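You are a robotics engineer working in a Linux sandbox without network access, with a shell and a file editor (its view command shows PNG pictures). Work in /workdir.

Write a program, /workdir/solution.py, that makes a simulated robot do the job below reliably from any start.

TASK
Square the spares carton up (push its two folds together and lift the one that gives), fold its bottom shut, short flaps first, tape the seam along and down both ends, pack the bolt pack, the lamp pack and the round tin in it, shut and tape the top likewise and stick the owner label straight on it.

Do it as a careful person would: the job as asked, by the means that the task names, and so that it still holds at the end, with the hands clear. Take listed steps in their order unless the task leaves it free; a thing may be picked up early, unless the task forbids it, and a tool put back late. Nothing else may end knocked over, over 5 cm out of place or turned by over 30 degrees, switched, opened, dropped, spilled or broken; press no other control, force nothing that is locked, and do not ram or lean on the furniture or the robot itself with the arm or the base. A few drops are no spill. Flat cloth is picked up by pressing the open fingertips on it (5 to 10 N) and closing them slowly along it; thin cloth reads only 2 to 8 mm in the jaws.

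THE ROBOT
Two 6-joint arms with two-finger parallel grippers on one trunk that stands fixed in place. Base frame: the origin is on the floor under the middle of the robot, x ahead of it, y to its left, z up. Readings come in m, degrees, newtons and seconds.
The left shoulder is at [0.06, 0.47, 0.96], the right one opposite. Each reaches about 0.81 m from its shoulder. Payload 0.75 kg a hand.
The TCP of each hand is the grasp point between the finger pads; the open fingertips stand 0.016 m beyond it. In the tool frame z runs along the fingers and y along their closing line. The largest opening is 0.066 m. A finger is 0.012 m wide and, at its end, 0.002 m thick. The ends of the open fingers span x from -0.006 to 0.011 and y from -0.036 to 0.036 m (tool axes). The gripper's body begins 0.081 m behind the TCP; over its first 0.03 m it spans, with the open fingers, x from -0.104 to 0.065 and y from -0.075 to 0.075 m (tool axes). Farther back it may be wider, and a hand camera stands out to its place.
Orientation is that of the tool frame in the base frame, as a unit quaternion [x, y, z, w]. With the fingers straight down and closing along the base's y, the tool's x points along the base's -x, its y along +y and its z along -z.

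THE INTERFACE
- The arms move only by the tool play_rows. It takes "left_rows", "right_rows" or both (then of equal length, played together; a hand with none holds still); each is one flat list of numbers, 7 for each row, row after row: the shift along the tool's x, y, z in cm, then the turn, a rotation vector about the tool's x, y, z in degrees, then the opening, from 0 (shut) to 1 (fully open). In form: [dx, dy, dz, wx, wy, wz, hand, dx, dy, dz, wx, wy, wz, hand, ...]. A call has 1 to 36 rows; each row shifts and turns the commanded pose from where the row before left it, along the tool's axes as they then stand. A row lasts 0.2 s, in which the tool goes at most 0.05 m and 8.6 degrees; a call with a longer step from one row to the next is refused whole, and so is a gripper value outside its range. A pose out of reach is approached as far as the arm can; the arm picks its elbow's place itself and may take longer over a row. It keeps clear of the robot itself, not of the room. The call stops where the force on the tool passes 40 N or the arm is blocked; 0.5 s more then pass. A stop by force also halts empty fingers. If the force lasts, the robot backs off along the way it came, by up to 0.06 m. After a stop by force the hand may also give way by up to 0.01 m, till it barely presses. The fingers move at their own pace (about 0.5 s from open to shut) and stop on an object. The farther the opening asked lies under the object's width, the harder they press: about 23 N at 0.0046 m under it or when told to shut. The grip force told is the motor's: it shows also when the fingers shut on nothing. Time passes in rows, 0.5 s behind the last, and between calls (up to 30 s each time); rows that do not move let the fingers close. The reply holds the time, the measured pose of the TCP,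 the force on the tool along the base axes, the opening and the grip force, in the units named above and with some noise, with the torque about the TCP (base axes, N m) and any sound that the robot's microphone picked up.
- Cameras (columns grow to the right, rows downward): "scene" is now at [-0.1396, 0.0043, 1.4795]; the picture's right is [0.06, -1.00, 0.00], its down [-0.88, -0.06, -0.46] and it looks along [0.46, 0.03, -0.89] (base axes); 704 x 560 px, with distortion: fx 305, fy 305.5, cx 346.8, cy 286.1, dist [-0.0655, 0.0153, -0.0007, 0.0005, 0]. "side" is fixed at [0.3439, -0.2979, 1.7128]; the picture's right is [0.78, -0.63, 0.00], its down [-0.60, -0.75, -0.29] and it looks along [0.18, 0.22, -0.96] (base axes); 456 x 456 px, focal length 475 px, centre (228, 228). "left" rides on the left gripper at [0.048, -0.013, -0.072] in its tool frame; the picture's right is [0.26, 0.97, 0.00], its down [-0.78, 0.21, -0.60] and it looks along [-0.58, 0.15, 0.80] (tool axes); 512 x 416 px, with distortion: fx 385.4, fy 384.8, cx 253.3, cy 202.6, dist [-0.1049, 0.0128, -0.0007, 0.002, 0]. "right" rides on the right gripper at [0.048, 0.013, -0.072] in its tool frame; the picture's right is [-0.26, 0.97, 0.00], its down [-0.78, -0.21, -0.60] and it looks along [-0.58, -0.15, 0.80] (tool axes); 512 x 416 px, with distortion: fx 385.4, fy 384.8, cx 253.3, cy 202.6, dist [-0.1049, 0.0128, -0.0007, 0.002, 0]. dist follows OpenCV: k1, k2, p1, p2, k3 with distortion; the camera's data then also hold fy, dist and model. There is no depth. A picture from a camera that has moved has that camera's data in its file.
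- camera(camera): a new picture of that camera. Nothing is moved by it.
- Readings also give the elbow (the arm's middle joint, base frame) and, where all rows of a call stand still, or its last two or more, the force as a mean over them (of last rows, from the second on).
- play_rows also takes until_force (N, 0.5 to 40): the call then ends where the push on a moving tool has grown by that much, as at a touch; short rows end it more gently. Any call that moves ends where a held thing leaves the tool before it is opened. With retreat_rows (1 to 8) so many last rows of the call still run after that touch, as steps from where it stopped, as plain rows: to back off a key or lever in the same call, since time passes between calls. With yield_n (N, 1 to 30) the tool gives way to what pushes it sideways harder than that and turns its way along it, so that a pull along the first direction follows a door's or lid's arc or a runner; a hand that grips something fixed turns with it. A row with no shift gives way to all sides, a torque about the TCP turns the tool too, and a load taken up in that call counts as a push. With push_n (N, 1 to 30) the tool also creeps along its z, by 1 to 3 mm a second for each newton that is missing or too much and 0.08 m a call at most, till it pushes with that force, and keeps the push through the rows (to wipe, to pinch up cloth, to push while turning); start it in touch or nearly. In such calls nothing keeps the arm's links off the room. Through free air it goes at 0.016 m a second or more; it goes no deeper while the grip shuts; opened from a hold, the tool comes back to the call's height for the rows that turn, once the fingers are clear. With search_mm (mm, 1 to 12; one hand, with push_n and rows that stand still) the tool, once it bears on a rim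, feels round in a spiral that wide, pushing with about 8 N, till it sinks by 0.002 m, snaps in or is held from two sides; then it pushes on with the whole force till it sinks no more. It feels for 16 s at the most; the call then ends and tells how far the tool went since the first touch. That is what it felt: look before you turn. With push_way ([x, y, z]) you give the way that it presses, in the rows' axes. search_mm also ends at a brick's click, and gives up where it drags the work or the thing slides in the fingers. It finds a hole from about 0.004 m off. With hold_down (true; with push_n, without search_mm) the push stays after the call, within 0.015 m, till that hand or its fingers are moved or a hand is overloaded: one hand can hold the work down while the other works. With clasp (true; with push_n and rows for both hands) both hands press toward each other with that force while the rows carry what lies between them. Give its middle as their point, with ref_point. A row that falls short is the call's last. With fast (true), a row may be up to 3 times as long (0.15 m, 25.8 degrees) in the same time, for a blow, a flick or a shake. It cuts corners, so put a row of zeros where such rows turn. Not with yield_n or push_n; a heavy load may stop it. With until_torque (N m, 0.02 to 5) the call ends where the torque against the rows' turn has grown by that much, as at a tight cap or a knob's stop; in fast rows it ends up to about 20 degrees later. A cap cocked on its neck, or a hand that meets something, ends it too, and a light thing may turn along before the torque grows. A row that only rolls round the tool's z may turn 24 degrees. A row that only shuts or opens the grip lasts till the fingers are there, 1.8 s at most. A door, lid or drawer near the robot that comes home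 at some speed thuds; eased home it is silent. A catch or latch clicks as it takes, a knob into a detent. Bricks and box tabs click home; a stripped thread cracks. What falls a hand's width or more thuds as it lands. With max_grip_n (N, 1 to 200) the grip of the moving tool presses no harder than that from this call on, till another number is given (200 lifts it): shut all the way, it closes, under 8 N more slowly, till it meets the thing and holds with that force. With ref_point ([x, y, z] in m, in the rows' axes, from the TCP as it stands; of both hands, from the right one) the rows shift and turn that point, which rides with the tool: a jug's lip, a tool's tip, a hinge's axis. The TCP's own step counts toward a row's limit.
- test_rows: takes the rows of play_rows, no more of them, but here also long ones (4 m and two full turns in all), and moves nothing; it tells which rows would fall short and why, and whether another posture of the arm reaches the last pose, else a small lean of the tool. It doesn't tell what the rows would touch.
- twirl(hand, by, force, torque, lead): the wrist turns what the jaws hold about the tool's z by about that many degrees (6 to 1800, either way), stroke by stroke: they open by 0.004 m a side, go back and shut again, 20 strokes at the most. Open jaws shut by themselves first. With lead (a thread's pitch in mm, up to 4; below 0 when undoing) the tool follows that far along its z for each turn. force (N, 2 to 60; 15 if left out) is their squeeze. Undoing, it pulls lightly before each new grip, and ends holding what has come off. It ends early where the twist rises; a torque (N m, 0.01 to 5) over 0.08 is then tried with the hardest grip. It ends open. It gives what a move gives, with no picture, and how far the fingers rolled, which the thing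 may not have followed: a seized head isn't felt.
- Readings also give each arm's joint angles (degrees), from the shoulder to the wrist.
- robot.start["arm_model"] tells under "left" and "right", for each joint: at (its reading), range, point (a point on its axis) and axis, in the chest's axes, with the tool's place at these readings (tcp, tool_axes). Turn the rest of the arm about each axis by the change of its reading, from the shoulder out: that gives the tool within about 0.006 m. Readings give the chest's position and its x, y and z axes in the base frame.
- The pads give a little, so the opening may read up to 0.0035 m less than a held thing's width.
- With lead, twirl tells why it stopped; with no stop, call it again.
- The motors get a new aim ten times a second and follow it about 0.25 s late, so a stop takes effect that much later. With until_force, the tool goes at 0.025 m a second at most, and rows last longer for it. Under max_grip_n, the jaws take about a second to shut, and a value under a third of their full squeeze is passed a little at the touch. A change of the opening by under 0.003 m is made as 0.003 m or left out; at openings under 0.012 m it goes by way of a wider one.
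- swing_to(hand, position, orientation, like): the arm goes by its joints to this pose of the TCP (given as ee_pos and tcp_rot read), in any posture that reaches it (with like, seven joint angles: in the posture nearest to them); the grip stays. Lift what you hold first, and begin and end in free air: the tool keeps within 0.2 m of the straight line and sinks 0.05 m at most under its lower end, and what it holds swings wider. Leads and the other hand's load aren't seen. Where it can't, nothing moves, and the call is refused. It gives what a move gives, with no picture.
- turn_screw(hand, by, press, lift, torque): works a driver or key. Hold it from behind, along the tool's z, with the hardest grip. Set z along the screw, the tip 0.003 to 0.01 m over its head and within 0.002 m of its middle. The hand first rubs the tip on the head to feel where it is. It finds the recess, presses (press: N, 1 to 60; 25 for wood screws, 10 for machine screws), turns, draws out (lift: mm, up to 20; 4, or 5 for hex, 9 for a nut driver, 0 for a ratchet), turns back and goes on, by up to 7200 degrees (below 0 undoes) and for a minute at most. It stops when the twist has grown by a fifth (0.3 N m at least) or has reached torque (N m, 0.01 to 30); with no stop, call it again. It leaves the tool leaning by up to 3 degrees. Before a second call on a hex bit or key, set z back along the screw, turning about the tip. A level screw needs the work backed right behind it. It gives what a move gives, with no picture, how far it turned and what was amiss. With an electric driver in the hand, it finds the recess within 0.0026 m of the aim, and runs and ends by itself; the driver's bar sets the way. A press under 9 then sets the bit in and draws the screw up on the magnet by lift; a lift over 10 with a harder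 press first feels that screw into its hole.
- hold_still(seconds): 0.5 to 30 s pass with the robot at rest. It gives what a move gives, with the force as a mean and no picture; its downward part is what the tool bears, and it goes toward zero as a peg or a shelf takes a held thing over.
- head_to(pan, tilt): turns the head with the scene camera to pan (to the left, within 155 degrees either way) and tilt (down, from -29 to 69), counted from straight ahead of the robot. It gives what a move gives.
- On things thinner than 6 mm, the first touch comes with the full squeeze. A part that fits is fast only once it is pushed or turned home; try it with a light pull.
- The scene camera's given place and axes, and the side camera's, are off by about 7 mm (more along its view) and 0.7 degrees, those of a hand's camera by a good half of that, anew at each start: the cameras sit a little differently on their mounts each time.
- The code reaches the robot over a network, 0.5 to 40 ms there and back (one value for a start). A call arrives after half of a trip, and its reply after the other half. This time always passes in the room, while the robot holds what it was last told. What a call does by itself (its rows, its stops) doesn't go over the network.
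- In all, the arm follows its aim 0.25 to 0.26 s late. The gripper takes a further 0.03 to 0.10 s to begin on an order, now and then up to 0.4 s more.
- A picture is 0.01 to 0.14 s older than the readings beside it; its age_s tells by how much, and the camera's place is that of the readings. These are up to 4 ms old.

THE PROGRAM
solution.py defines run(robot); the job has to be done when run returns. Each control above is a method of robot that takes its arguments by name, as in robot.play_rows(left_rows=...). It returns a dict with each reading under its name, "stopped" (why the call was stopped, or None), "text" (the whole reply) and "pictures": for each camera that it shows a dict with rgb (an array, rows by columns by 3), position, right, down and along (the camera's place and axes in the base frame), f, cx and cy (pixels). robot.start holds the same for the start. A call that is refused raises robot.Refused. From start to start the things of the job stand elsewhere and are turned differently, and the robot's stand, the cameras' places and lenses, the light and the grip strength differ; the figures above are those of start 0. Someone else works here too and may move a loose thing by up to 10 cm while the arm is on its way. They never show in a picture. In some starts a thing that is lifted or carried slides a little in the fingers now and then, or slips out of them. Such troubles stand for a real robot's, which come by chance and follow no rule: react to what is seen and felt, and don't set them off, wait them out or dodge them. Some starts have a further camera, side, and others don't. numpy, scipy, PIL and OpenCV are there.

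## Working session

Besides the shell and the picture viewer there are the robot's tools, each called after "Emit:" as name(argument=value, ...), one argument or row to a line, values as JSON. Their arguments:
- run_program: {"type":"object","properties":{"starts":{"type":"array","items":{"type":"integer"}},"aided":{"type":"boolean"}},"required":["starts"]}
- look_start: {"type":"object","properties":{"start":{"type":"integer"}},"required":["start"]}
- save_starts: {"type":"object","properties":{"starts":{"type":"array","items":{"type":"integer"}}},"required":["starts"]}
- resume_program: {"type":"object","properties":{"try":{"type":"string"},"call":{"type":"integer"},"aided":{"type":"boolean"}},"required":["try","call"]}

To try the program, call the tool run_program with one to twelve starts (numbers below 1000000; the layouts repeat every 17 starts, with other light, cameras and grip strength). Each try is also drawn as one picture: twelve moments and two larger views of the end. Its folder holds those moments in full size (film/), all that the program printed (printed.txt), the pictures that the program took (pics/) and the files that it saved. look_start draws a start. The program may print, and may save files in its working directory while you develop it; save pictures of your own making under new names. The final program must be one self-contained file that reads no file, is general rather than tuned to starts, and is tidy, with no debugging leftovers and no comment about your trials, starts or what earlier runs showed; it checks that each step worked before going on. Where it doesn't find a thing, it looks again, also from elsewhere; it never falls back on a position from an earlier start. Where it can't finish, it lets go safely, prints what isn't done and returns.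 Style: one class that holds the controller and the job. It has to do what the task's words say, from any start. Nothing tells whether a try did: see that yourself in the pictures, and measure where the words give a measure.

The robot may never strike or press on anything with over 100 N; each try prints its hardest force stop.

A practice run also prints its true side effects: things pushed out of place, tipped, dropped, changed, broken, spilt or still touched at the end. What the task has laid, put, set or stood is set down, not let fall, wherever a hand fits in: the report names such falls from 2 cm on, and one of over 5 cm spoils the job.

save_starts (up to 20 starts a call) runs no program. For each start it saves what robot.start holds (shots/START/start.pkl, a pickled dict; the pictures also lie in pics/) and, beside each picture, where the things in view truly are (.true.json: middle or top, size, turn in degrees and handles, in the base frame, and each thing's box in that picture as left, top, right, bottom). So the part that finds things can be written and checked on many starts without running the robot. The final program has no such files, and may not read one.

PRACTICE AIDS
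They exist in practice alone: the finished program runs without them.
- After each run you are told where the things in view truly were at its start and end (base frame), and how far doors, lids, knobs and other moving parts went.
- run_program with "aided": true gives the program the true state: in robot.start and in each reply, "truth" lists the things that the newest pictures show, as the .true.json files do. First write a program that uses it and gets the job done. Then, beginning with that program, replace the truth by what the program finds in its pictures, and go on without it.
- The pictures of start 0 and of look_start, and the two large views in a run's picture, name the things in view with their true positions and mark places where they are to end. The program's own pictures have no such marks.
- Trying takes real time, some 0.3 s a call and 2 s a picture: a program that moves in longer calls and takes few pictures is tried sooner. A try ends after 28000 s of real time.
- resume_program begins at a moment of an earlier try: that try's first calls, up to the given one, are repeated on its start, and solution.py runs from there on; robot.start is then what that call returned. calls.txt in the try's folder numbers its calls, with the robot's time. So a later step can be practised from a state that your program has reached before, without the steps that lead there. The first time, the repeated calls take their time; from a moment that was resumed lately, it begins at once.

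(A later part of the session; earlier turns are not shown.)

```bash
cd /workdir && cat src/a_geom.py src/b_camera.py src/c_world.py
```

```text
"""Erects, tapes, packs, closes and labels the spares carton with two arms."""
import itertools
from types import SimpleNamespace

import cv2
import numpy as np
from scipy.optimize import least_squares
from scipy.spatial.transform import Rotation

X, Y, Z = np.eye(3)
HANDS = ('left', 'right')
TABLE = 0.72

# The arms: geometry, joint limits, servo stiffness (N m / rad) and lag (degrees).
SIDE = {'left': -1.0, 'right': 1.0}
SHOULDER = {'left': np.array([0.06, 0.47, 0.96]), 'right': np.array([0.06, -0.47, 0.96])}
UPPER, FORE, HAND, CRANK = 0.3058, 0.3, 0.1997, 11.23
LIMITS = np.array([[-172, 172], [-101, 69], [14, 175], [-172, 172], [-102, 123], [-172, 172]], float)
STIFFNESS = np.array([65.0, 150.0, 150.0, 80.0, 100.0, 15.0])
FRICTION = np.array([0.24, 0.10, 0.19, 0.15, 0.12, 0.33])
LOAD_FRICTION = np.array([0.0, 0.095, 0.085, 0.0, 0.0, 0.0])
DROOP = np.array([0.0, 0.16, 0.14, 0.7, 0.4, 0.0])
TIP, JAW = 0.016, 0.066
PARKED = np.array([0.0, -25.0, 115.0, 0.0, 88.0, 0.0])
SURVEY = np.array([[58, -17, 136, -75, 41, -60], [45, -20, 120, -40, 55, -79], [54, 44, 60, -59, 108, -73],
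                   [23, 39, 50, 26, 109, -18], [6, 30, 75, 62, 96, 26], [29, 25, 58, 7, 98, 108],
                   [35, 15, 80, 0, 100, 60], [-12, 12, 95, 50, 80, 30], [8, 15, 80, -10, 100, 0]], float)


# ------------------------------------------------------------------ geometry

def unit(v):
    v = np.asarray(v, float)
    return v / np.linalg.norm(v)


def frame(z, y=None, x=None):
    """Axes (as columns) with the given z, and y or x as near as possible to the given one."""
    z = unit(z)
    if y is None:
        y = np.cross(z, x)
    x = unit(np.cross(y, z))
    return np.column_stack([x, np.cross(z, x), z])


def cos(deg):
    return np.cos(np.radians(deg))


def sin(deg):
    return np.sin(np.radians(deg))


def rx(deg):
    c, s = cos(deg), sin(deg)
    return np.array([[1.0, 0, 0], [0, c, -s], [0, s, c]])


def ry(deg):
    c, s = cos(deg), sin(deg)
    return np.array([[c, 0, s], [0, 1.0, 0], [-s, 0, c]])


def rz(deg):
    c, s = cos(deg), sin(deg)
    return np.array([[c, -s, 0], [s, c, 0], [0, 0, 1.0]])


def turned(vector):
    """The rotation matrix of a rotation vector in degrees."""
    return cv2.Rodrigues(np.radians(np.asarray(vector, float)))[0]


def turn_of(R):
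    """The rotation vector, in degrees, of a rotation matrix."""
    return Rotation.from_matrix(R).as_rotvec(degrees=True)


def heading(v):
    return float(np.degrees(np.arctan2(v[1], v[0])))


def wrap(deg, period=360.0):
    return (deg + period / 2) % period - period / 2


def chain(hand, q):
    """The TCP, the tool's axes, and a point and an axis of each joint."""
    s = SIDE[hand]
    R1 = rz(s * q[0])
    elbow = SHOULDER[hand] + UPPER * (R1 @ ry(q[1] + CRANK))[:, 2]
    R3 = R1 @ ry(q[1] + q[2])
    wrist = elbow + FORE * R3[:, 2]
    R5 = R3 @ rz(s * q[3]) @ ry(q[4])
    R = R5 @ rz(s * q[5])
    points = np.array([SHOULDER[hand], SHOULDER[hand], elbow, wrist, wrist, wrist])
    axes = np.array([s * Z, R1[:, 1], R1[:, 1], s * R3[:, 2], R5[:, 1], s * R[:, 2]])
    return wrist + HAND * R[:, 2], R, points, axes


def fk(hand, q):
    return chain(hand, q)[:2]


def ik(hand, p, R, near=None):
    """Joint angles for a tool pose, or None: the wrist bent down, or as near as can be to `near`."""
    s = SIDE[hand]
    w = np.asarray(p) - HAND * R[:, 2] - SHOULDER[hand]
    c = (w @ w - UPPER ** 2 - FORE ** 2) / (2 * UPPER * FORE)
    if abs(c) > 1:
        return None
    e = np.arccos(c)
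    lean = np.arctan2(np.hypot(w[0], w[1]), w[2]) - np.arctan2(FORE * np.sin(e), UPPER + FORE * np.cos(e))
    q1, q2, q3 = heading(w), np.degrees(lean) - CRANK, np.degrees(e) + CRANK
    M = (rz(q1) @ ry(q2 + q3)).T @ R
    q = np.array([s * q1, q2, q3, s * heading(M[:, 2]), np.degrees(np.arccos(np.clip(M[2, 2], -1, 1))),
                  s * heading([-M[2, 0], M[2, 1]])])
    return q if near is None else min(q, flipped(q), key=lambda a: np.abs(a - near).sum())


def flipped(q):
    """The other posture of the wrist that gives the same tool pose."""
    return np.array([*q[:3], wrap(q[3] + 180), -q[4], wrap(q[5] + 180)])


def margin(q):
    """How far, in degrees, a posture is from the nearest joint limit."""
    return -99.0 if q is None else float(min((q - LIMITS[:, 0]).min(), (LIMITS[:, 1] - q).min()))


def way(p, R, grip=None, push=(0, 0, 0)):
    """A waypoint: tool pose, opening in m (None keeps it) and the force to push with."""
    return SimpleNamespace(p=np.asarray(p, float), R=R, grip=grip, push=np.asarray(push, float))


def tip_way(p, R, grip=None, push=(0, 0, 0)):
    """A waypoint given by the place of the fingertips."""
    return way(np.asarray(p, float) - TIP * R[:, 2], R, grip, push)



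def moved(w, by, grip=None):
    return way(w.p + by, w.R, w.grip if grip is None else grip)

# ------------------------------------------------------------------- cameras

def mounted(hand, error=np.zeros(6)):
    """Place and axes of a hand's camera in the tool frame."""
    s = SIDE[hand]
    axes = frame([-0.5772, -0.1531 * s, 0.8021], y=[-0.7752, -0.2062 * s, -0.5972])
    return np.array([0.0485, 0.0128 * s, -0.0725]) + error[:3], turned(error[3:]) @ axes


def looking(hand, eye, target, up):
    """The tool pose whose camera looks from the eye at the target, the picture's bottom toward `up`."""
    c, C = mounted(hand)
    R = frame(np.subtract(target, eye), y=up) @ C.T
    return way(eye - R @ c, R)


def view_of(picture):
    u, _, vt = np.linalg.svd(np.column_stack([picture['right'], picture['down'], picture['along']]))
    K = np.array([[picture['f'], 0, picture['cx']], [0, picture.get('fy', picture['f']), picture['cy']], [0, 0, 1.0]])
    return SimpleNamespace(rgb=np.ascontiguousarray(picture['rgb']), p=np.array(picture['position'], float), R=u @ vt,
                           K=K, dist=np.array(picture.get('dist', np.zeros(5)), float),
                           free=np.ones(picture['rgb'].shape[:2], np.uint8))


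def project(view, points):
    c = (np.asarray(points, float) - view.p) @ view.R
    depth = np.maximum(c[..., 2], 1e-3)
    x, y = c[..., 0] / depth, c[..., 1] / depth
    k1, k2, p1, p2, k3 = view.dist
    r2 = np.minimum(x * x + y * y, 2.5)
    k = 1 + r2 * (k1 + r2 * (k2 + r2 * k3))
    xs, ys = np.clip(x, -2, 2), np.clip(y, -2, 2)
    u = x * k + 2 * p1 * xs * ys + p2 * (r2 + 2 * xs * xs)
    v = y * k + p1 * (r2 + 2 * ys * ys) + 2 * p2 * xs * ys
    return np.stack([u * view.K[0, 0] + view.K[0, 2], v * view.K[1, 1] + view.K[1, 2]], -1)


def rays(view, pixels):
    flat = cv2.undistortPointsIter(np.asarray(pixels, float).reshape(-1, 1, 2), view.K, view.dist, None, None,
                                   (3, 20, 1e-6))[:, 0]
    return np.column_stack([flat, np.ones(len(flat))]) @ view.R.T


def on_level(view, pixels, z):
    d = rays(view, pixels)
    return view.p + d * ((z - view.p[2]) / np.minimum(d[:, 2], -1e-3))[:, None]


def sample(image, pixels):
    """Bilinear samples of an image, zero outside it."""
    flat = np.clip(np.asarray(pixels, np.float32), -9, 9999).reshape(-1, 2)
    padded = np.resize(flat, (-(-len(flat) // 512), 512, 2))
    values = cv2.remap(image, padded[..., 0], padded[..., 1], cv2.INTER_LINEAR)
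    return values.reshape(-1, *image.shape[2:])[:len(flat)].reshape(*np.shape(pixels)[:-1], *image.shape[2:])


def level_grid(x0, x1, y0, y1, z, step):
    return np.stack(np.broadcast_arrays(np.arange(x1, x0, -step)[:, None], np.arange(y1, y0, -step)[None], z), -1)


def finger_points(opening):
    """The corners of both fingers in the tool frame."""
    one = np.array([[x, y, z] for z, xs, ys in ((TIP, (-0.002, 0.009), (0, 0.002)),
                                               (-0.036, (-0.023, 0.026), (0.003, 0.025)),
                                               (-0.055, (-0.028, 0.030), (0.004, 0.027)),
                                               (-0.078, (-0.021, 0.021), (0.006, 0.027)))
                    for x in xs for y in ys]) + [0, opening / 2, 0]
    return one, one * [1, -1, 1]


def block(xs, ys, zs):
    return np.array([[x, y, z] for x in xs for y in ys for z in zs], float)


HAND_BLOCKS = (block((-0.024, 0.024), (-0.075, 0.075), (-0.102, -0.078)),
               block((0.024, 0.066), (-0.022, 0.022), (-0.097, -0.074)),
               block((-0.106, -0.035), (-0.025, 0.025), (-0.150, -0.098)),
               block((-0.035, 0.028), (-0.035, 0.035), (-0.215, -0.100)))


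def peak(a, b, c):
    """Where the parabola through three neighbouring values tops, from the middle one."""
    return 0.5 * (a - c) / np.minimum(a - 2 * b + c, -1e-9)


def outline_mask(view, points, grow=0):
    """The picture of the convex body with these corners."""
    mask = np.zeros(view.free.shape, np.uint8)
    points = np.asarray(points)
    t = np.linspace(0, 1, 9)[:, None, None, None]
    dense = (points[:, None] * t + points[None] * (1 - t)).reshape(-1, 3)
    dense = dense[(dense - view.p) @ view.R[:, 2] > 0.004]
    if len(dense) > 2:
        hull = cv2.convexHull(np.clip(project(view, dense), -5000, 5000).round().astype(np.int32))
        cv2.fillConvexPoly(mask, hull, 1)
        if grow:
            cv2.polylines(mask, [hull], True, 1, 2 * grow)
    return mask


def grain(view, grid, fine, coarse):
    """The table's mottling as seen from above, and where the bare table shows."""
    pixels = project(view, grid)
    rgb = sample(view.rgb, pixels).astype(np.float32)
    soft = cv2.GaussianBlur(rgb, (0, 0), 2 * fine)
    top = soft.max(2)
    seen = (sample(view.free * 255, pixels) > 250) & (top - soft.min(2) < 0.3 * top + 4)
    seen &= (grid - view.p) @ -Z > 0.4 * np.linalg.norm(grid - view.p, axis=-1)
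    if seen.any():
        seen &= top < 1.9 * np.median(top[seen])
    level = np.log(rgb.mean(2) + 8)

    def blur(sigma):
        weight = seen.astype(np.float32)
        return cv2.GaussianBlur(level * weight, (0, 0), sigma) / (cv2.GaussianBlur(weight, (0, 0), sigma) + 1e-3)

    return (blur(fine) - blur(coarse)) * seen, seen.astype(np.uint8)


def table_matches(views):
    """Spots of the table seen in two views: the views' numbers and the rays in each camera's axes."""
    step = 0.0015
    grid = level_grid(0.18, 0.98, -0.7, 0.7, TABLE, step)
    sift, found = cv2.SIFT_create(1200, contrastThreshold=0.02), []
    for view in views:
        texture, seen = grain(view, grid, 0.7, 14)
        keys, codes = sift.detectAndCompute(np.clip(128 + 450 * texture, 0, 255).astype(np.uint8),
                                            cv2.erode(seen, np.ones((9, 9))))
        at = np.array([key.pt for key in keys]).reshape(-1, 2)
        spots = grid[0, 0] - step * np.column_stack([at[:, 1], at[:, 0], np.zeros(len(at))])
        found.append((spots[:, :2].astype(np.float32), (spots - view.p) @ view.R, codes))
    matcher, matches = cv2.BFMatcher(), []
    for i, (spots_i, rays_i, codes_i) in enumerate(found):
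        for j, (spots_j, rays_j, codes_j) in enumerate(found[:i]):
            if min(len(spots_i), len(spots_j)) < 20:
                continue
            near = ((np.abs(spots_i[:, None, 0] - spots_j[None, :, 0]) < 0.11)
                    & (np.abs(spots_i[:, None, 1] - spots_j[None, :, 1]) < 0.11)).astype(np.uint8)
            pairs = np.array([(m[0].queryIdx, m[0].trainIdx) for m in matcher.knnMatch(codes_i, codes_j, 2, mask=near)
                              if len(m) == 2 and m[0].distance < 0.75 * m[1].distance])
            if len(pairs) < 14:
                continue
            H, inliers = cv2.findHomography(spots_i[pairs[:, 0]], spots_j[pairs[:, 1]], cv2.RANSAC, 0.0012)
            if H is not None and inliers.sum() >= 14:
                pairs = pairs[inliers.ravel() > 0]
                matches += [(i, j, rays_i[a], rays_j[b]) for a, b in pairs[::-(-len(pairs) // 40)]]
    return [np.array(column) for column in zip(*matches)]



# ------------------------------------------------------ the things of the job

# The carton: inner length and width, height of the long and short walls, flap length and board thickness.
LONG, SHORT, HIGH, LOW, FLAP, BOARD = 0.24, 0.17, 0.101, 0.093, 0.086, 0.0035


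def body(p, R, size):
    return SimpleNamespace(p=np.array(p, float), R=R, size=np.array(size, float))


def carton(p, R, skew=90.0, flaps=((0, 0, 0, 0), (0, 0, 0, 0))):
    """The carton's state: middle, axes (length, width, tube), corner angle, and its upper and lower flaps' folds."""
    return SimpleNamespace(p=np.array(p, float), R=R, skew=float(skew), flaps=np.array(flaps, float))


def lying(fold, yaw, skew):
    """The carton on its front wall, by the middle of its left fold on the table."""
    R = rz(yaw) @ np.column_stack([Y, Z, X])
    return carton(fold + R @ [-(LONG + SHORT * cos(skew)) / 2, BOARD + SHORT * sin(skew) / 2, 0], R, skew)


def wall(box, k):
    """Wall k (0 and 2 are the short ones): its middle, outward and lengthwise directions, length and height."""
    across = np.array([-cos(box.skew), sin(box.skew), 0])
    sign = 1 if k < 2 else -1
    if k % 2:
        middle, out, length, height = across * SHORT / 2, Y, LONG, HIGH
    else:
        middle, out, length, height = X * LONG / 2, np.cross(across, Z), SHORT, LOW
    middle = box.p + sign * box.R @ (middle + out * BOARD / 2)
    return SimpleNamespace(p=middle, hinge=middle + box.R[:, 2] * height / 2, out=sign * box.R @ out,
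                           along=sign * box.R @ np.cross(Z, out), length=length, height=height)


def panels(box):
    """The four walls, the four upper flaps and the four lower flaps as thin bodies."""
    walls, tube = [wall(box, k) for k in range(4)], box.R[:, 2]
    parts = [body(w.p, frame(w.out, y=tube), (w.length, w.height, BOARD)) for w in walls]
    for up, folds in zip((tube, -tube), box.flaps):
        for w, fold in zip(walls, folds):
            reach = up * cos(fold) - w.out * sin(fold)
            parts.append(body(w.p + up * w.height / 2 + reach * FLAP / 2,
                              frame(w.out * cos(fold) + up * sin(fold), y=reach), (w.length - 0.006, FLAP, BOARD)))
    return parts


def skin(corners, step=0.014):
    """Points all over a six-sided body whose corners are ordered as block() orders them."""
    c = np.reshape(corners, (2, 2, 2, 3))
    shares = [np.linspace(0, 1, 2 + int(np.linalg.norm(np.diff(c, axis=k), axis=-1).max() / step)) for k in range(3)]
    points = np.einsum('ia,jb,kc,abcd->ijkd', *(np.column_stack([1 - t, t]) for t in shares), c)
    outer = np.ones(points.shape[:3], bool)
    outer[1:-1, 1:-1, 1:-1] = False
    return points[outer]


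def corners_of(thing):
    return thing.p + block(*np.outer(thing.size, (-0.5, 0.5))) @ thing.R.T


FINGER_SKIN = np.vstack([skin(finger_points(0)[0][k:k + 8], 0.008) for k in (0, 4, 8)])
PALM_SKIN = np.vstack([skin(corners) for corners in HAND_BLOCKS])
FURNITURE = (body((0.7, 0, TABLE - 0.1), np.eye(3), (1.1, 2, 0.2)), body((-0.1, 0, 0.73), np.eye(3), (0.56, 1.3, 0.2)))


def hand_skin(opening):
    finger = FINGER_SKIN + [0, opening / 2, 0]
    return np.vstack([finger, finger * [1, -1, 1], PALM_SKIN])


def gap(points, bodies):
    """The least distance of the points from the bodies; below zero inside one."""
    least, middle = 0.1, points.mean(0)
    radius = np.linalg.norm(points - middle, axis=1).max()
    for thing in bodies:
        if np.linalg.norm(np.maximum(np.abs((middle - thing.p) @ thing.R) - thing.size / 2, 0)) < radius + least:
            d = np.abs((points - thing.p) @ thing.R) - thing.size / 2
            least = min(least, (np.linalg.norm(np.maximum(d, 0), axis=1) + np.minimum(d.max(1), 0)).min())
    return least
```

```bash
cd /workdir && cat src/d_motion.py src/f_plan.py
```

```text
class Packer:
    """The controller of both arms, and the job."""

    def __init__(self, robot):
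        self.robot = robot
        self.reply = robot.start
        self.head = None
        self.box = None
        self.things = {}
        self.arm = {}
        for hand in HANDS:
            arm = self.arm[hand] = SimpleNamespace(
                offset=np.zeros(6), shift=np.zeros(3), mount=np.zeros(6), slip=np.zeros(6), push=np.zeros(3),
                load=(0.0, np.zeros(3)), held=np.zeros((0, 3)), grip=self.width(hand), command=self.reading(hand))
            arm.q = self.joints(hand)

    # -------------------------------------------------------------- the arms

    def reading(self, hand):
        return (np.array(self.reply[hand + '_ee_pos']),
                Rotation.from_quat(self.reply[hand + '_tcp_rot']).as_matrix())

    def width(self, hand):
        return float(self.reply[hand + '_gripper_width'])

    def force(self, hand):
        return np.array(self.reply[hand + '_force'])

    def read_joints(self, hand):
        """The joint readings, sharpened by the finer reading of the TCP."""
        q = np.delete(np.array(self.reply[hand + '_joint angles'], float), 2)
        p, _, points, axes = chain(hand, q)
        J = np.radians(np.cross(axes, p - points).T)
        return q + J.T @ np.linalg.solve(J @ J.T + 4e-6 * np.eye(3), self.reading(hand)[0] - p)

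    def joints(self, hand):
        return self.read_joints(hand) + self.arm[hand].offset

    def placed(self, hand, q):
        p, R = fk(hand, q)
        return p + self.arm[hand].shift, R

    def pose(self, hand):
        """Where the tool truly is."""
        return self.placed(hand, self.joints(hand))

    def aim(self, hand):
        """Where the tool was last sent."""
        return self.placed(hand, self.arm[hand].q)

    def solve(self, hand, p, R, near=None):
        return ik(hand, p - self.arm[hand].shift, R, near)

    def lead(self, hand, q, slip, push):
        """How far the command must lead the joints against friction, weight and a wanted push."""
        p, R, points, axes = chain(hand, q)
        mass, centre = self.arm[hand].load

        def torque(at, force):
            return (np.cross(at - points, force) * axes).sum(1)

        own = (torque((points[1] + points[2]) / 2, -7.85 * Z) * [1, 1, 0, 0, 0, 0]
               + torque((points[2] + points[3]) / 2, -7.36 * Z) * [1, 1, 1, 0, 0, 0]
               + torque(points[3] + R @ [-0.015, 0, 0.09], -7.36 * Z))
        carried = torque(p + R @ centre, -9.81 * mass * Z)
        return (slip * (FRICTION + LOAD_FRICTION * np.abs(own + carried)) - DROOP * own
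                + np.degrees((torque(p, push) - carried) / STIFFNESS))

    def play(self, paths, **options):
        """Plays lists of (joints, opening, push), one list a hand. Returns why it stopped, or None."""
        count = max(len(path) for path in paths.values())
        steps = {hand: [] for hand in paths}
        for hand, path in paths.items():
            arm = self.arm[hand]
            before, slip = arm.q, arm.slip
            for q, grip, push in path + path[-1:] * (count - len(path)):
                slip = np.clip(slip + (q - before) / 0.15, -1, 1)
                steps[hand].append((fk(hand, q - arm.offset + self.lead(hand, q, slip, push)), grip))
                before = q
            arm.q, arm.slip, arm.push = before, slip, path[-1][2]
        rows = {hand: [] for hand in paths}
        for k in range(count):
            moves = {}
            for hand in paths:
                (p0, R0), ((p, R), _) = self.arm[hand].command, steps[hand][k]
                moves[hand] = (R0, p - p0, turn_of(R0.T @ R))
                self.arm[hand].command = (p, R)
            parts = 1 + int(max(max(np.linalg.norm(d) / 0.049, np.linalg.norm(w) / 8.5) for _, d, w in moves.values()))
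            for hand, (R0, d, w) in moves.items():
                opening = float(np.clip(steps[hand][k][1] / JAW, 0, 1))
                for i in range(parts):
                    rows[hand].append([*((R0 @ turned(w * i / parts)).T @ d * 100 / parts), *(w / parts), opening])
        total = len(next(iter(rows.values())))
        for part in np.array_split(np.arange(total), -(-total // 36)):
            self.reply = self.robot.play_rows(
                **{hand + '_rows': [float(v) for i in part for v in rows[hand][i]] for hand in paths}, **options)
            for hand in paths:
                self.arm[hand].grip = rows[hand][part[-1]][6] * JAW
            if self.reply['stopped']:
                for hand in paths:
                    self.take_over(hand)
                return self.reply['stopped']
        return None

    def take_over(self, hand):
        """Starts afresh from the measured pose, as the robot does after a stop."""
        arm = self.arm[hand]
        arm.command, arm.q = self.reading(hand), self.joints(hand)
        arm.slip, arm.push = np.zeros(6), np.zeros(3)

    def plan(self, goals, speed, spin, start=None):
        """Joint paths along straight lines through the waypoints, the hands in step; None if out of reach."""
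        state, paths = {}, {hand: [] for hand in goals}
        for hand in goals:
            arm = self.arm[hand]
            q = arm.q if start is None else start[hand]
            state[hand] = (q, way(*self.placed(hand, q), arm.grip, arm.push))
        for k in range(max(len(ways) for ways in goals.values())):
            legs = {}
            for hand, ways in goals.items():
                a, b = state[hand][1], ways[min(k, len(ways) - 1)]
                legs[hand] = (a, b, turn_of(a.R.T @ b.R))
            count = max(1, int(np.ceil(5 * max(max(np.linalg.norm(b.p - a.p) / speed, np.linalg.norm(w) / spin)
                                               for a, b, w in legs.values()) - 1e-6)))
            for hand, (a, b, w) in legs.items():
                q, grip = state[hand][0], a.grip if b.grip is None else b.grip
                for t in np.arange(1, count + 1) / count:
                    before, q = q, self.solve(hand, a.p + t * (b.p - a.p), a.R @ turned(t * w), q)
                    if margin(q) < 0 or np.abs(q - before).max() > 50:
                        return None
                    paths[hand].append((q, grip, a.push + t * (b.push - a.push)))
                state[hand] = (q, way(b.p, b.R, grip, b.push))
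        return paths

    def move(self, speed=0.15, spin=35.0, options=None, **goals):
        """Moves one hand or both through waypoints. Returns why it stopped, or None."""
        goals = {hand: ways if isinstance(ways, list) else [ways] for hand, ways in goals.items()}
        paths = self.plan(goals, speed, spin)
        if paths is None:
            raise RuntimeError('a pose is out of reach of the ' + ' or '.join(goals) + ' arm')
        return self.play(paths, **(options or {}))

    def swing(self, **goals):
        """Moves by the joints to postures, given as (joints, opening)."""
        return self.play({hand: self.sweep(hand, self.arm[hand].q, q, self.arm[hand].grip if grip is None else grip)
                          for hand, (q, grip) in goals.items()})

    def trim(self, *hands, gain=0.7):
        """In free air: learns from the miss how the robot's command differs from the one kept here."""
        for hand in hands:
            arm = self.arm[hand]
            (p, R), (p0, R0) = fk(hand, self.read_joints(hand)), fk(hand, arm.q - arm.offset)
            arm.command = (arm.command[0] + gain * (p - p0), turned(gain * turn_of(R @ R0.T)) @ arm.command[1])

    def settle(self, *hands, within=0.0012, tries=3):
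        """In free air: corrects the hands until they are where they were sent."""
        for _ in range(tries):
            paths = {}
            for hand in hands:
                arm = self.arm[hand]
                if np.linalg.norm(self.pose(hand)[0] - self.aim(hand)[0]) > within:
                    self.trim(hand)
                    paths[hand] = [(arm.q, arm.grip, arm.push)]
                    arm.q = self.joints(hand)
            if not paths:
                return
            self.play(paths)

    def jaws(self, force=None, **openings):
        """Opens or shuts the jaws where they are."""
        options = {} if force is None else {'max_grip_n': force}
        return self.play({hand: [(self.arm[hand].q, grip, self.arm[hand].push)] * 2
                          for hand, grip in openings.items()}, **options)

    def shifted(self, hand, by, grip=None):
        p, R = self.aim(hand)
        return way(p + by, R, grip)


    # --------------------------------------------------------- keeping clear

    def links(self, hand, q):
        """Points along the forearm and the upper arm."""
        points = chain(hand, q)[2] + self.arm[hand].shift
        return np.vstack([np.linspace(points[3], points[2], 10), np.linspace(points[2], points[1], 8)[:5]])

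    def room(self, hand, q, opening, bodies):
        """How far the arm in this posture, with what it holds, stays from the bodies."""
        p, R = self.placed(hand, q)
        points = p + np.vstack([hand_skin(opening), self.arm[hand].held]) @ R.T
        return min(gap(points, bodies), gap(self.links(hand, q), bodies) - 0.04)

    def other_arm(self, hand):
        other = HANDS[hand == 'left']
        arm = self.arm[other]
        p, R = self.placed(other, arm.q)
        shapes = [*finger_points(arm.grip), *HAND_BLOCKS] + [arm.held] * (len(arm.held) > 0)
        bodies = [body(p + R @ (c.min(0) + c.max(0)) / 2, R, np.ptp(c, axis=0)) for c in shapes]
        joints = chain(other, arm.q)[2]
        return bodies + [body((a + b) / 2, frame(b - a, y=rz(SIDE[other] * arm.q[0]) @ Y), (0.08, 0.08, 0.36))
                         for a, b in ((joints[1], joints[2]), (joints[2], joints[3]))]

    def around(self, *but):
        """All that stands on the table, but for the things named."""
        bodies = [thing for name, thing in self.things.items() if name not in but]
        return bodies if 'carton' in but else bodies + panels(self.box)

    def follow(self, hand, ways):
        """The postures in which the arm can go straight through all the waypoints, or None."""
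        first = self.solve(hand, ways[0].p, ways[0].R)
        for q in () if first is None else sorted((first, flipped(first)), key=lambda q: abs(q[3]) - 60 * (q[4] > 0)):
            postures, fine = [], True
            for a, b in zip(ways[:1] + ways, ways):
                turn = turn_of(a.R.T @ b.R)
                count = 1 + int(max(np.linalg.norm(b.p - a.p) / 0.03, np.linalg.norm(turn) / 10))
                for t in np.arange(1, count + 1) / count:
                    if fine:
                        before, q = q, self.solve(hand, a.p + t * (b.p - a.p), a.R @ turned(t * turn), q)
                        fine = margin(q) > 5 and abs(q[4]) > 10 and np.abs(q - before).max() < 45
                postures.append(q)
            if fine:
                return postures
        return None

    def choose(self, hand, options, bodies, enough=0.015):
        """Of (cost, waypoints, value) options: the value of the cheapest one in reach with enough room."""
        best = (-np.inf, None)
        for cost, ways, value in sorted(options, key=lambda option: option[0]):
            score = enough - cost
            if score <= best[0]:
                break
            postures = self.follow(hand, ways)
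            for q, w in zip(postures or (), ways):
                if score > best[0]:
                    score = min(score, self.room(hand, q, w.grip or 0.0, bodies) - cost)
            if postures and score > best[0]:
                best = (score, value)
        if best[1] is None:
            raise RuntimeError(f'the {hand} arm does not reach the work')
        self.note(f'chose {hand} {best[0]:.4f}', None)
        return best[1]

    def sweep(self, hand, q0, q1, grip):
        """A path that moves all joints evenly, but for the wrist's rolls, which rest while it straightens."""
        if q0[4] * q1[4] < 0 and np.abs(q1 - q0)[[3, 5]].max() > 1:
            a, b = (q0 + (q1 - q0) * np.clip((q0[4] - bend) / (q0[4] - q1[4]), 0, 1)
                    for bend in np.sign(q0[4]) * np.array([14, -14]))
            a[[3, 5]] = b[[3, 5]] = (a + b)[[3, 5]] / 2
            return self.sweep(hand, q0, a, grip) + self.sweep(hand, a, b, grip) + self.sweep(hand, b, q1, grip)
        poses = [fk(hand, q0 + t * (q1 - q0)) for t in np.linspace(0, 1, 9)]
        count = 1 + int(8 * max(max(np.linalg.norm(b[0] - a[0]) / 0.04, np.linalg.norm(turn_of(a[1].T @ b[1])) / 8)
                                for a, b in zip(poses, poses[1:])))
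        count = max(count, int(np.abs(q1 - q0).max() / 12))
        return [(q0 + (q1 - q0) * k / count, grip, np.zeros(3)) for k in range(1, count + 1)]

    def route(self, hand, goal, grip, bodies):
        """A path through free air to a posture."""
        start = self.arm[hand].q
        need = min(0.025, *(self.room(hand, q, grip, bodies) - 0.003 for q in (start, goal)))

        def raised(q, by):
            p, R = self.placed(hand, q)
            return self.solve(hand, p + by * (Z + 0.3 * unit((SHOULDER[hand] - p) * [1, 1, 0])), R, q)

        detours = [[]]
        for by in (0.05, 0.1, 0.16, 0.24):
            detours += [[raised(goal, by)], [raised(start, by)], [raised(start, by), raised(goal, by)]]
        detours += [[PARKED]] + [[raised(start, by), PARKED, raised(goal, by)] for by in (0.05, 0.1, 0.16)]
        chance = np.random.default_rng(0)
        detours += [[q + chance.normal(0, 18, 6) for q in (start, goal)] for _ in range(150)]
        for detour in detours:
            if all(margin(q) > 0 for q in detour):
                stops = [start, *detour, goal]
                path = [step for a, b in zip(stops, stops[1:]) for step in self.sweep(hand, a, b, grip)]
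                postures = [start] + [step[0] for step in path]
                postures += [(a + b) / 2 for a, b in zip(postures, postures[1:])]
                if all(self.room(hand, q, grip, bodies) >= need for q in postures):
                    return path
        raise RuntimeError(f'the {hand} arm finds no free way')

    def travel(self, but=(), **goals):
        """Takes the hands through free air to the first of the waypoints ahead of them; for None, parks them."""
        starts, paths = {hand: self.arm[hand].q for hand in goals}, {}
        try:
            for hand, ways in goals.items():
                postures = [PARKED] if ways is None else self.follow(hand, ways)
                if postures is None:
                    raise RuntimeError(f'a pose is out of reach of the {hand} arm')
                q, grip = postures[0], self.arm[hand].grip if ways is None or ways[0].grip is None else ways[0].grip
                paths[hand] = self.route(hand, q, grip, [*FURNITURE, *self.around(*but), *self.other_arm(hand)])
                self.arm[hand].q = q
            apart = True
            for k in range(max(map(len, paths.values())) if len(paths) == 2 else 0):
                (q, grip, _), (self.arm['right'].q, _, _) = (paths[h][min(k, len(paths[h]) - 1)] for h in HANDS)
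                apart = apart and self.room('left', q, grip, self.other_arm('left')) > 0.01
        finally:
            for hand, q in starts.items():
                self.arm[hand].q = q
        for group in [paths] if apart else [{hand: path} for hand, path in paths.items()]:
            if self.play(group):
                raise RuntimeError('an arm met something on its way')
            self.trim(*group, gain=0.4)
```

```bash
cd /workdir && cat src/e_see.py src/h_square.py
```

```text
    # ----------------------------------------------------------- calibration

    def look(self, camera):
        """A new picture, with the camera's true place and the robot's own parts masked."""
        view = view_of(self.robot.camera(camera=camera)['pictures'][camera])
        view.camera = camera
        if camera == 'scene':
            self.mask_arms(view)
        else:
            view.read, view.opening = self.read_joints(camera), self.width(camera)
            self.place_camera(view)
            self.mask_arms(view)
        return view

    def camera_pose(self, hand, read):
        p, R = self.placed(hand, read + self.arm[hand].offset)
        c, C = mounted(hand, self.arm[hand].mount)
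        return p + R @ c, R @ C

    def place_camera(self, view):
        view.p, view.R = self.camera_pose(view.camera, view.read)

    def arm_parts(self, hand, q, opening):
        """The arm as convex bodies, the fingers first."""
        p, R, points, axes = chain(hand, q)
        p, points = p + self.arm[hand].shift, points + self.arm[hand].shift
        parts = [p + corners @ R.T for corners in (*finger_points(opening), *HAND_BLOCKS)]
        for a, b in ((points[3], points[2]), (points[2], points[1])):
            axes = frame(b - a, y=rz(SIDE[hand] * q[0]) @ Y)
            parts.append(a + block((-0.04, 0.04), (-0.04, 0.04), (-0.03, np.linalg.norm(b - a) + 0.03)) @ axes.T)
        return parts

    def mask_arms(self, view):
        if view.camera == 'scene' and self.head is not None:
            view.p, view.R = self.head
        for hand in HANDS:
            parts = self.arm_parts(hand, self.joints(hand), self.width(hand))
            own = hand == view.camera
            for corners in parts[:2] if own else parts:
                grow = (30 if self.head is None else 9) if own else 2 if view.camera == 'scene' else 6
                view.free &= 1 - outline_mask(view, corners, grow)

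    def park(self, *hands):
        self.swing(**{hand: (PARKED, None) for hand in hands})
        self.trim(*hands, gain=0.5)

    def survey(self):
        """Looks the table over with both hands, and works out where the hands and cameras truly are."""
        self.reply = self.robot.head_to(pan=0, tilt=50)
        self.park(*HANDS)
        scene, views = self.look('scene'), []
        for q in SURVEY:
            self.swing(left=(q, JAW), right=(q, JAW))
            self.trim(*HANDS, gain=0.3)
            views += [self.look(hand) for hand in HANDS]
        self.park(*HANDS)
        self.calibrate_arms(views)
        self.calibrate_head(scene, views)
        return scene, views

    def calibrate_arms(self, views):
        first, second, ray1, ray2 = table_matches(views)
        spread = np.tile([1, 0.5, 0.5, 3, 3, 3, 0.005, 0.005, 0.005, 0.3, 0.3, 0.3, 0.001, 0.001, 0.002], 2)
        aims = {hand: self.arm[hand].q - self.arm[hand].offset for hand in HANDS}

        def misfit(x):
            for hand, values in zip(HANDS, np.split(x * spread, 2)):
                self.arm[hand].offset, self.arm[hand].mount, self.arm[hand].shift = np.split(values, [6, 12])
            p, R = (np.array(a) for a in zip(*(self.camera_pose(view.camera, view.read) for view in views)))

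            def spot(k, ray):
                d = np.einsum('nij,nj->ni', R[k], ray)
                return (p[k] + d * ((TABLE - p[k, 2]) / d[:, 2])[:, None])[:, :2]

            return np.concatenate([(spot(first, ray1) - spot(second, ray2)).ravel() / 0.002, x])

        x = np.zeros(len(spread))
        for scale in (10.0, 0.5):
            x = least_squares(misfit, x, loss='soft_l1', f_scale=scale, max_nfev=12).x
        miss = 0.002 * np.median(np.abs(misfit(x)))
        if miss > 0.0015:
            raise RuntimeError('the hand cameras disagree about the table')
        for hand in HANDS:
            self.arm[hand].q = aims[hand] + self.arm[hand].offset
        for view in views:
            self.place_camera(view)
        return miss, len(first)

    def calibrate_head(self, scene, views):
        """Fits the scene camera to the table as the hand cameras saw it."""
        step, half = 0.002, 22
        grid = level_grid(0.12, 1.05, -0.75, 0.75, TABLE, step)
        textures, seen = (np.sum(a, 0, dtype=np.float32) for a in zip(*(grain(v, grid, 1.4, 10) for v in views)))
        known = textures / np.maximum(seen, 1)
        p, R = scene.p, scene.R
        spread = np.array([0.008, 0.008, 0.008, 0.7, 0.7, 0.7])
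        for reach in (22, 3):
            texture, bare = grain(scene, grid, 0.8, 10)
            spots, pixels = [], []
            edge = half + reach
            for i in range(edge, grid.shape[0] - edge, 18):
                for j in range(edge, grid.shape[1] - edge, 18):
                    patch = np.s_[i - half:i + half + 1, j - half:j + half + 1]
                    if ((seen[patch] > 0) & (bare[patch] > 0)).mean() < 0.85:
                        continue
                    score = cv2.matchTemplate(texture[i - edge:i + edge + 1, j - edge:j + edge + 1], known[patch],
                                              cv2.TM_CCOEFF_NORMED)
                    a, b = np.unravel_index(score.argmax(), score.shape)
                    if score[a, b] > 0.55 and 0 < min(a, b) and max(a, b) < 2 * reach:
                        shift = np.array([a + peak(*score[a - 1:a + 2, b]), b + peak(*score[a, b - 1:b + 2]), reach])
                        spots.append(grid[i, j])
                        pixels.append(project(scene, grid[i, j] - step * (shift - reach)))
            if len(spots) < 20:
                raise RuntimeError('the scene camera does not show enough of the table')
            spots, pixels = np.array(spots), np.array(pixels)

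            def misfit(x, keep):
                scene.p, scene.R = p + (x * spread)[:3], turned((x * spread)[3:]) @ R
                return np.concatenate([(project(scene, spots[keep]) - pixels[keep]).ravel() / 0.3, x])

            x, keep, every = np.zeros(6), np.ones(len(spots), bool), slice(None)
            for limit in (4.0, 1.5, 1.0):
                x = least_squares(misfit, x, loss='soft_l1', f_scale=0.7, args=(keep,), max_nfev=30).x
                miss = np.linalg.norm(misfit(x, every)[:-6].reshape(-1, 2), axis=1)
                keep = miss < max(limit, np.median(miss))
        self.head = (scene.p, scene.R)
        return x * spread, keep.sum(), len(keep), np.median(miss) * 0.3


    # ------------------------------------------------- squaring the carton up

    def on_table(self, spot, R, grip, toward, lift=0.0, push=(0, 0, 0)):
        """The waypoint with the fingertips on the table and their foremost low corner at a spot."""
        tips = np.vstack([finger[:4] for finger in finger_points(grip)]) @ R.T
        return way(spot - toward * (tips @ toward).max() + (lift - tips[:, 2].min()) * Z, R, grip, push)

    def stop_pose(self, fold, yaw, aside):
        """How the left hand can bear on the lower layer of the left fold: its axes, and where along the fold."""
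        Q, options, points = rz(yaw), [], hand_skin(0.0)
        for roll, lean, back in itertools.product(range(0, 360, 15), range(20, 36, 3), range(-10, 41, 10)):
            R = ry(-back) @ rx(-lean) @ rz(roll) @ frame(-Z, Y)
            edges = np.vstack([finger[:8] for finger in finger_points(0.0)]) @ R.T
            foremost = edges[edges[:, 1].argmin()]
            height = foremost[2] - edges[:, 2].min()
            if 0.0015 < height < 0.0044:
                beyond = (points @ R.T - foremost)[points[:, 2] < -0.02]
                more = 98 - np.degrees(np.arctan2(beyond[:, 2], -beyond[:, 1])).min()
                for along in (0.0, -0.012, -0.022, 0.012):
                    first = self.on_table(fold + Q @ [along, 0.008, 0], Q @ R, 0.0, -Q[:, 1])
                    last = self.on_table(aside + along * X, rx(-more) @ R, 0.0, -Y, 0.03)
                    ways = [moved(first, 0.09 * Z), first, self.on_table(aside + along * X, R, 0.0, -Y), last]
                    cost = 0.1 * abs(along) + 1e-4 * more + 2 * abs(height - 0.003)
                    options.append((cost, ways, (ways, R, more, along)))
        return self.choose('left', options, [FURNITURE[1], *self.around('carton')])

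    def pusher_pose(self, fold, yaw, along):
        """How the right hand's two fingers can bear on the top edge of the right fold."""
        Q, options = rz(yaw), []
        for side, lean, grip, shift in itertools.product((1, -1), (6, 0), (0.046, 0.03), (0.0, 0.008, -0.008)):
            at = np.clip(along + shift, grip / 2 - 0.042, 0.042 - grip / 2)
            R = rx(lean) @ frame(-Z, x=-side * Y)
            cost = 3e-4 * (6 - lean) + 0.002 * (side < 0) + 0.15 * (0.046 - grip) + 0.3 * abs(at - along)
            options.append((cost, [self.on_table(fold + Q @ [at, -LONG - SHORT - 0.012, 0], Q @ R, grip, Q[:, 1])],
                            (R, grip, at)))
        return self.choose('right', options, self.around('carton'), 0.008)

    def feel_table(self, **poses):
        """Sets the fingertips on the table and corrects the arms' height by what they read there."""
        self.move(speed=0.02, **{hand: way(w.p - 0.0025 * Z, w.R, w.grip) for hand, w in poses.items()})
        for hand, w in poses.items():
            arm, (p, R) = self.arm[hand], self.pose(hand)
            high = p[2] + (np.vstack(finger_points(self.width(hand))) @ R[2]).min() - TABLE
            arm.shift, arm.mount = arm.shift - high * Z, arm.mount - high * np.eye(6)[2]

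    def square_up(self, force):
        """Pushes the two folds together, lifts the right one and brings the walls upright."""
        fold = self.box.p + self.box.R @ [(LONG + SHORT * cos(self.box.skew)) / 2, 0, 0]
        fold[2], yaw = TABLE, heading(self.box.R[:, 2])
        aside = np.array([self.depth, 0.05, TABLE])
        ways, stop, more, along = self.stop_pose(fold, yaw, aside)
        pusher, grip, at = self.pusher_pose(fold, yaw, along)
        sides = np.vstack(finger_points(grip)) @ pusher.T
        low, high = (rim[rim[:, 1].argmax()] * [0, 1, 1] for rim in (sides[:4], sides[4:8]))

        def hands(skew, push, shifted=0.0, leant=0.0, back=0.0, down=0.0):
            Q, spot = rz(yaw * (1 - shifted)), fold + shifted * (aside - fold) + back * Y
            left = self.on_table(spot + Q @ [along, 0.002 * sin(skew), 0], Q @ rx(-more * leant) @ stop, 0.0, -Q[:, 1],
                                 0.03 * leant + 0.003 * (down == 0), Q @ [0, -0.85 * push, -down])
            edge = [at, -LONG - SHORT * cos(skew) - 0.002 * sin(skew), 2 * BOARD + SHORT * sin(skew)]
            touch = low + unit(high - low) * np.interp(skew, (10, 40), (0.009, 0.012))
            return left, way(spot + Q @ (edge - touch), Q @ pusher, grip, Q @ [0, push, 0])

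        def go(steps, speed):
            left, right = zip(*steps)
            return self.move(left=list(left), right=list(right), speed=speed)

        Q = rz(yaw)
        beside = {'left': self.on_table(fold + Q @ [along, 0.008, 0], Q @ stop, 0.0, -Q[:, 1]),
                  'right': self.on_table(fold + Q @ [at, -LONG - SHORT - 0.012, 0], Q @ pusher, grip, Q[:, 1])}
        self.travel(left=ways, right=[moved(beside['right'], 0.09 * Z), beside['right']])
        self.move(speed=0.08, **{hand: way(w.p + 0.016 * Z, w.R) for hand, w in beside.items()})
        self.settle(*HANDS)
        self.feel_table(**beside)
        self.move(speed=0.02, **{hand: way(w.p + 0.003 * Z, w.R) for hand, w in beside.items()})
        go([hands(2, 0), hands(2, 0, down=4)] + [hands(2, f, down=4) for f in np.linspace(4, force, 5)], 0.02)
        self.note('pushed')
        go([hands(a, force, down=4) for a in (6, 10)], 0.015)
        self.note('gave')
        go([hands(a, np.interp(a, (10, 16, 25, 40, 55), (force, 12, 8, 5, 3)), down=4) for a in range(13, 56, 3)], 0.06)
        self.note('55')
        go([hands(55, 2), hands(55, 2, 1), hands(60, 2, 1, 0.3)], 0.06)
        self.note('moved')
        go([hands(a, 2, 1, min(1.0, (a - 50) / 30)) for a in range(65, 91, 5)], 0.07)
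        self.note('square')
        go([hands(a, 1, 1, np.clip((a - 50) / 30, 0, 1), 0.07 * min(1.0, (90 - a) / 50)) for a in range(85, 29, -5)], 0.07)
        self.note('released')
        self.box = lying(aside + 0.07 * Y, 0.0, 28.0)
        self.move(left=self.shifted('left', [0, 0.01, 0.1]),
                  right=[self.shifted('right', [0, -0.025, 0.02]), self.shifted('right', [0, -0.03, 0.1])])

    def flap_grip(self, box, k, fold, slant, side, grip=None, depth=0.03):
        """The waypoint that holds upper flap k by its edge, the hand slanted in the flap's plane."""
        w, tube = wall(box, k), box.R[:, 2]
        reach, face = tube * cos(fold) - w.out * sin(fold), w.out * cos(fold) + tube * sin(fold)
        return tip_way(w.hinge + reach * (FLAP - depth), frame(w.along * sin(slant) - reach * cos(slant), y=side * face), grip)

    def stand_up(self):
        """Takes the lying tube by its upper bottom flap and stands it on end, bottom up."""
        box = carton(self.box.p, self.box.R @ rx(180), 180 - self.box.skew)
        hinge = wall(box, 3).hinge
        offset = box.R[:, 0] * ((box.p - hinge) @ box.R[:, 0] - 0.01)
        hinge, yaw = hinge + offset, heading(-box.R[:, 2])
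        goal = np.array([self.depth + 0.055, -0.05, TABLE + FLAP + HIGH + 0.001])
        options = []
        for side, slant, bend in itertools.product((1, -1), (22, 30, 38), (35, 42, 50)):
            hold = moved(self.flap_grip(box, 3, -bend, slant, side, JAW, 0.036), offset)
            under = moved(hold, -min(0.038, hold.p[2] - TABLE - 0.05) * Z)

            def carried(to, tilt):
                turn = ry(tilt) @ rz(-yaw)
                return way(to + turn @ (hold.p - hinge), turn @ hold.R)

            ways = [moved(under, 0.045 * box.R[:, 2] + 0.06 * Z), moved(under, 0.045 * box.R[:, 2]), under, hold,
                    carried(hinge + 0.1 * Z, 10), carried(goal + [-0.12, 0, 0.055], 90 - bend),
                    carried(goal + [-0.05, 0, 0.022], 90 - bend), carried(goal, 90 - bend)]
            options.append((1e-4 * (slant - 22) + 3e-4 * (bend - 35), ways, ways))
        ways = self.choose('right', options, [FURNITURE[1], *self.around('carton')])
        self.travel(right=ways)
        self.move(right=ways[1], speed=0.1)
        self.settle('right')
        self.move(right=ways[2:4], speed=0.06)
        self.note('scooped')
        self.jaws(right=0.0)
        self.note('pinched')
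        self.move(right=ways[4:6], speed=0.1)
        self.note('hangs', ['scene'])
        self.move(right=ways[6:], speed=0.06)
        self.note('stands')
        self.jaws(right=0.04)
        self.move(right=moved(ways[-1], -0.06 * ways[-1].R[:, 2]))
        self.box = carton([self.depth, -0.04, TABLE + FLAP + HIGH / 2], rz(90), 135)
```

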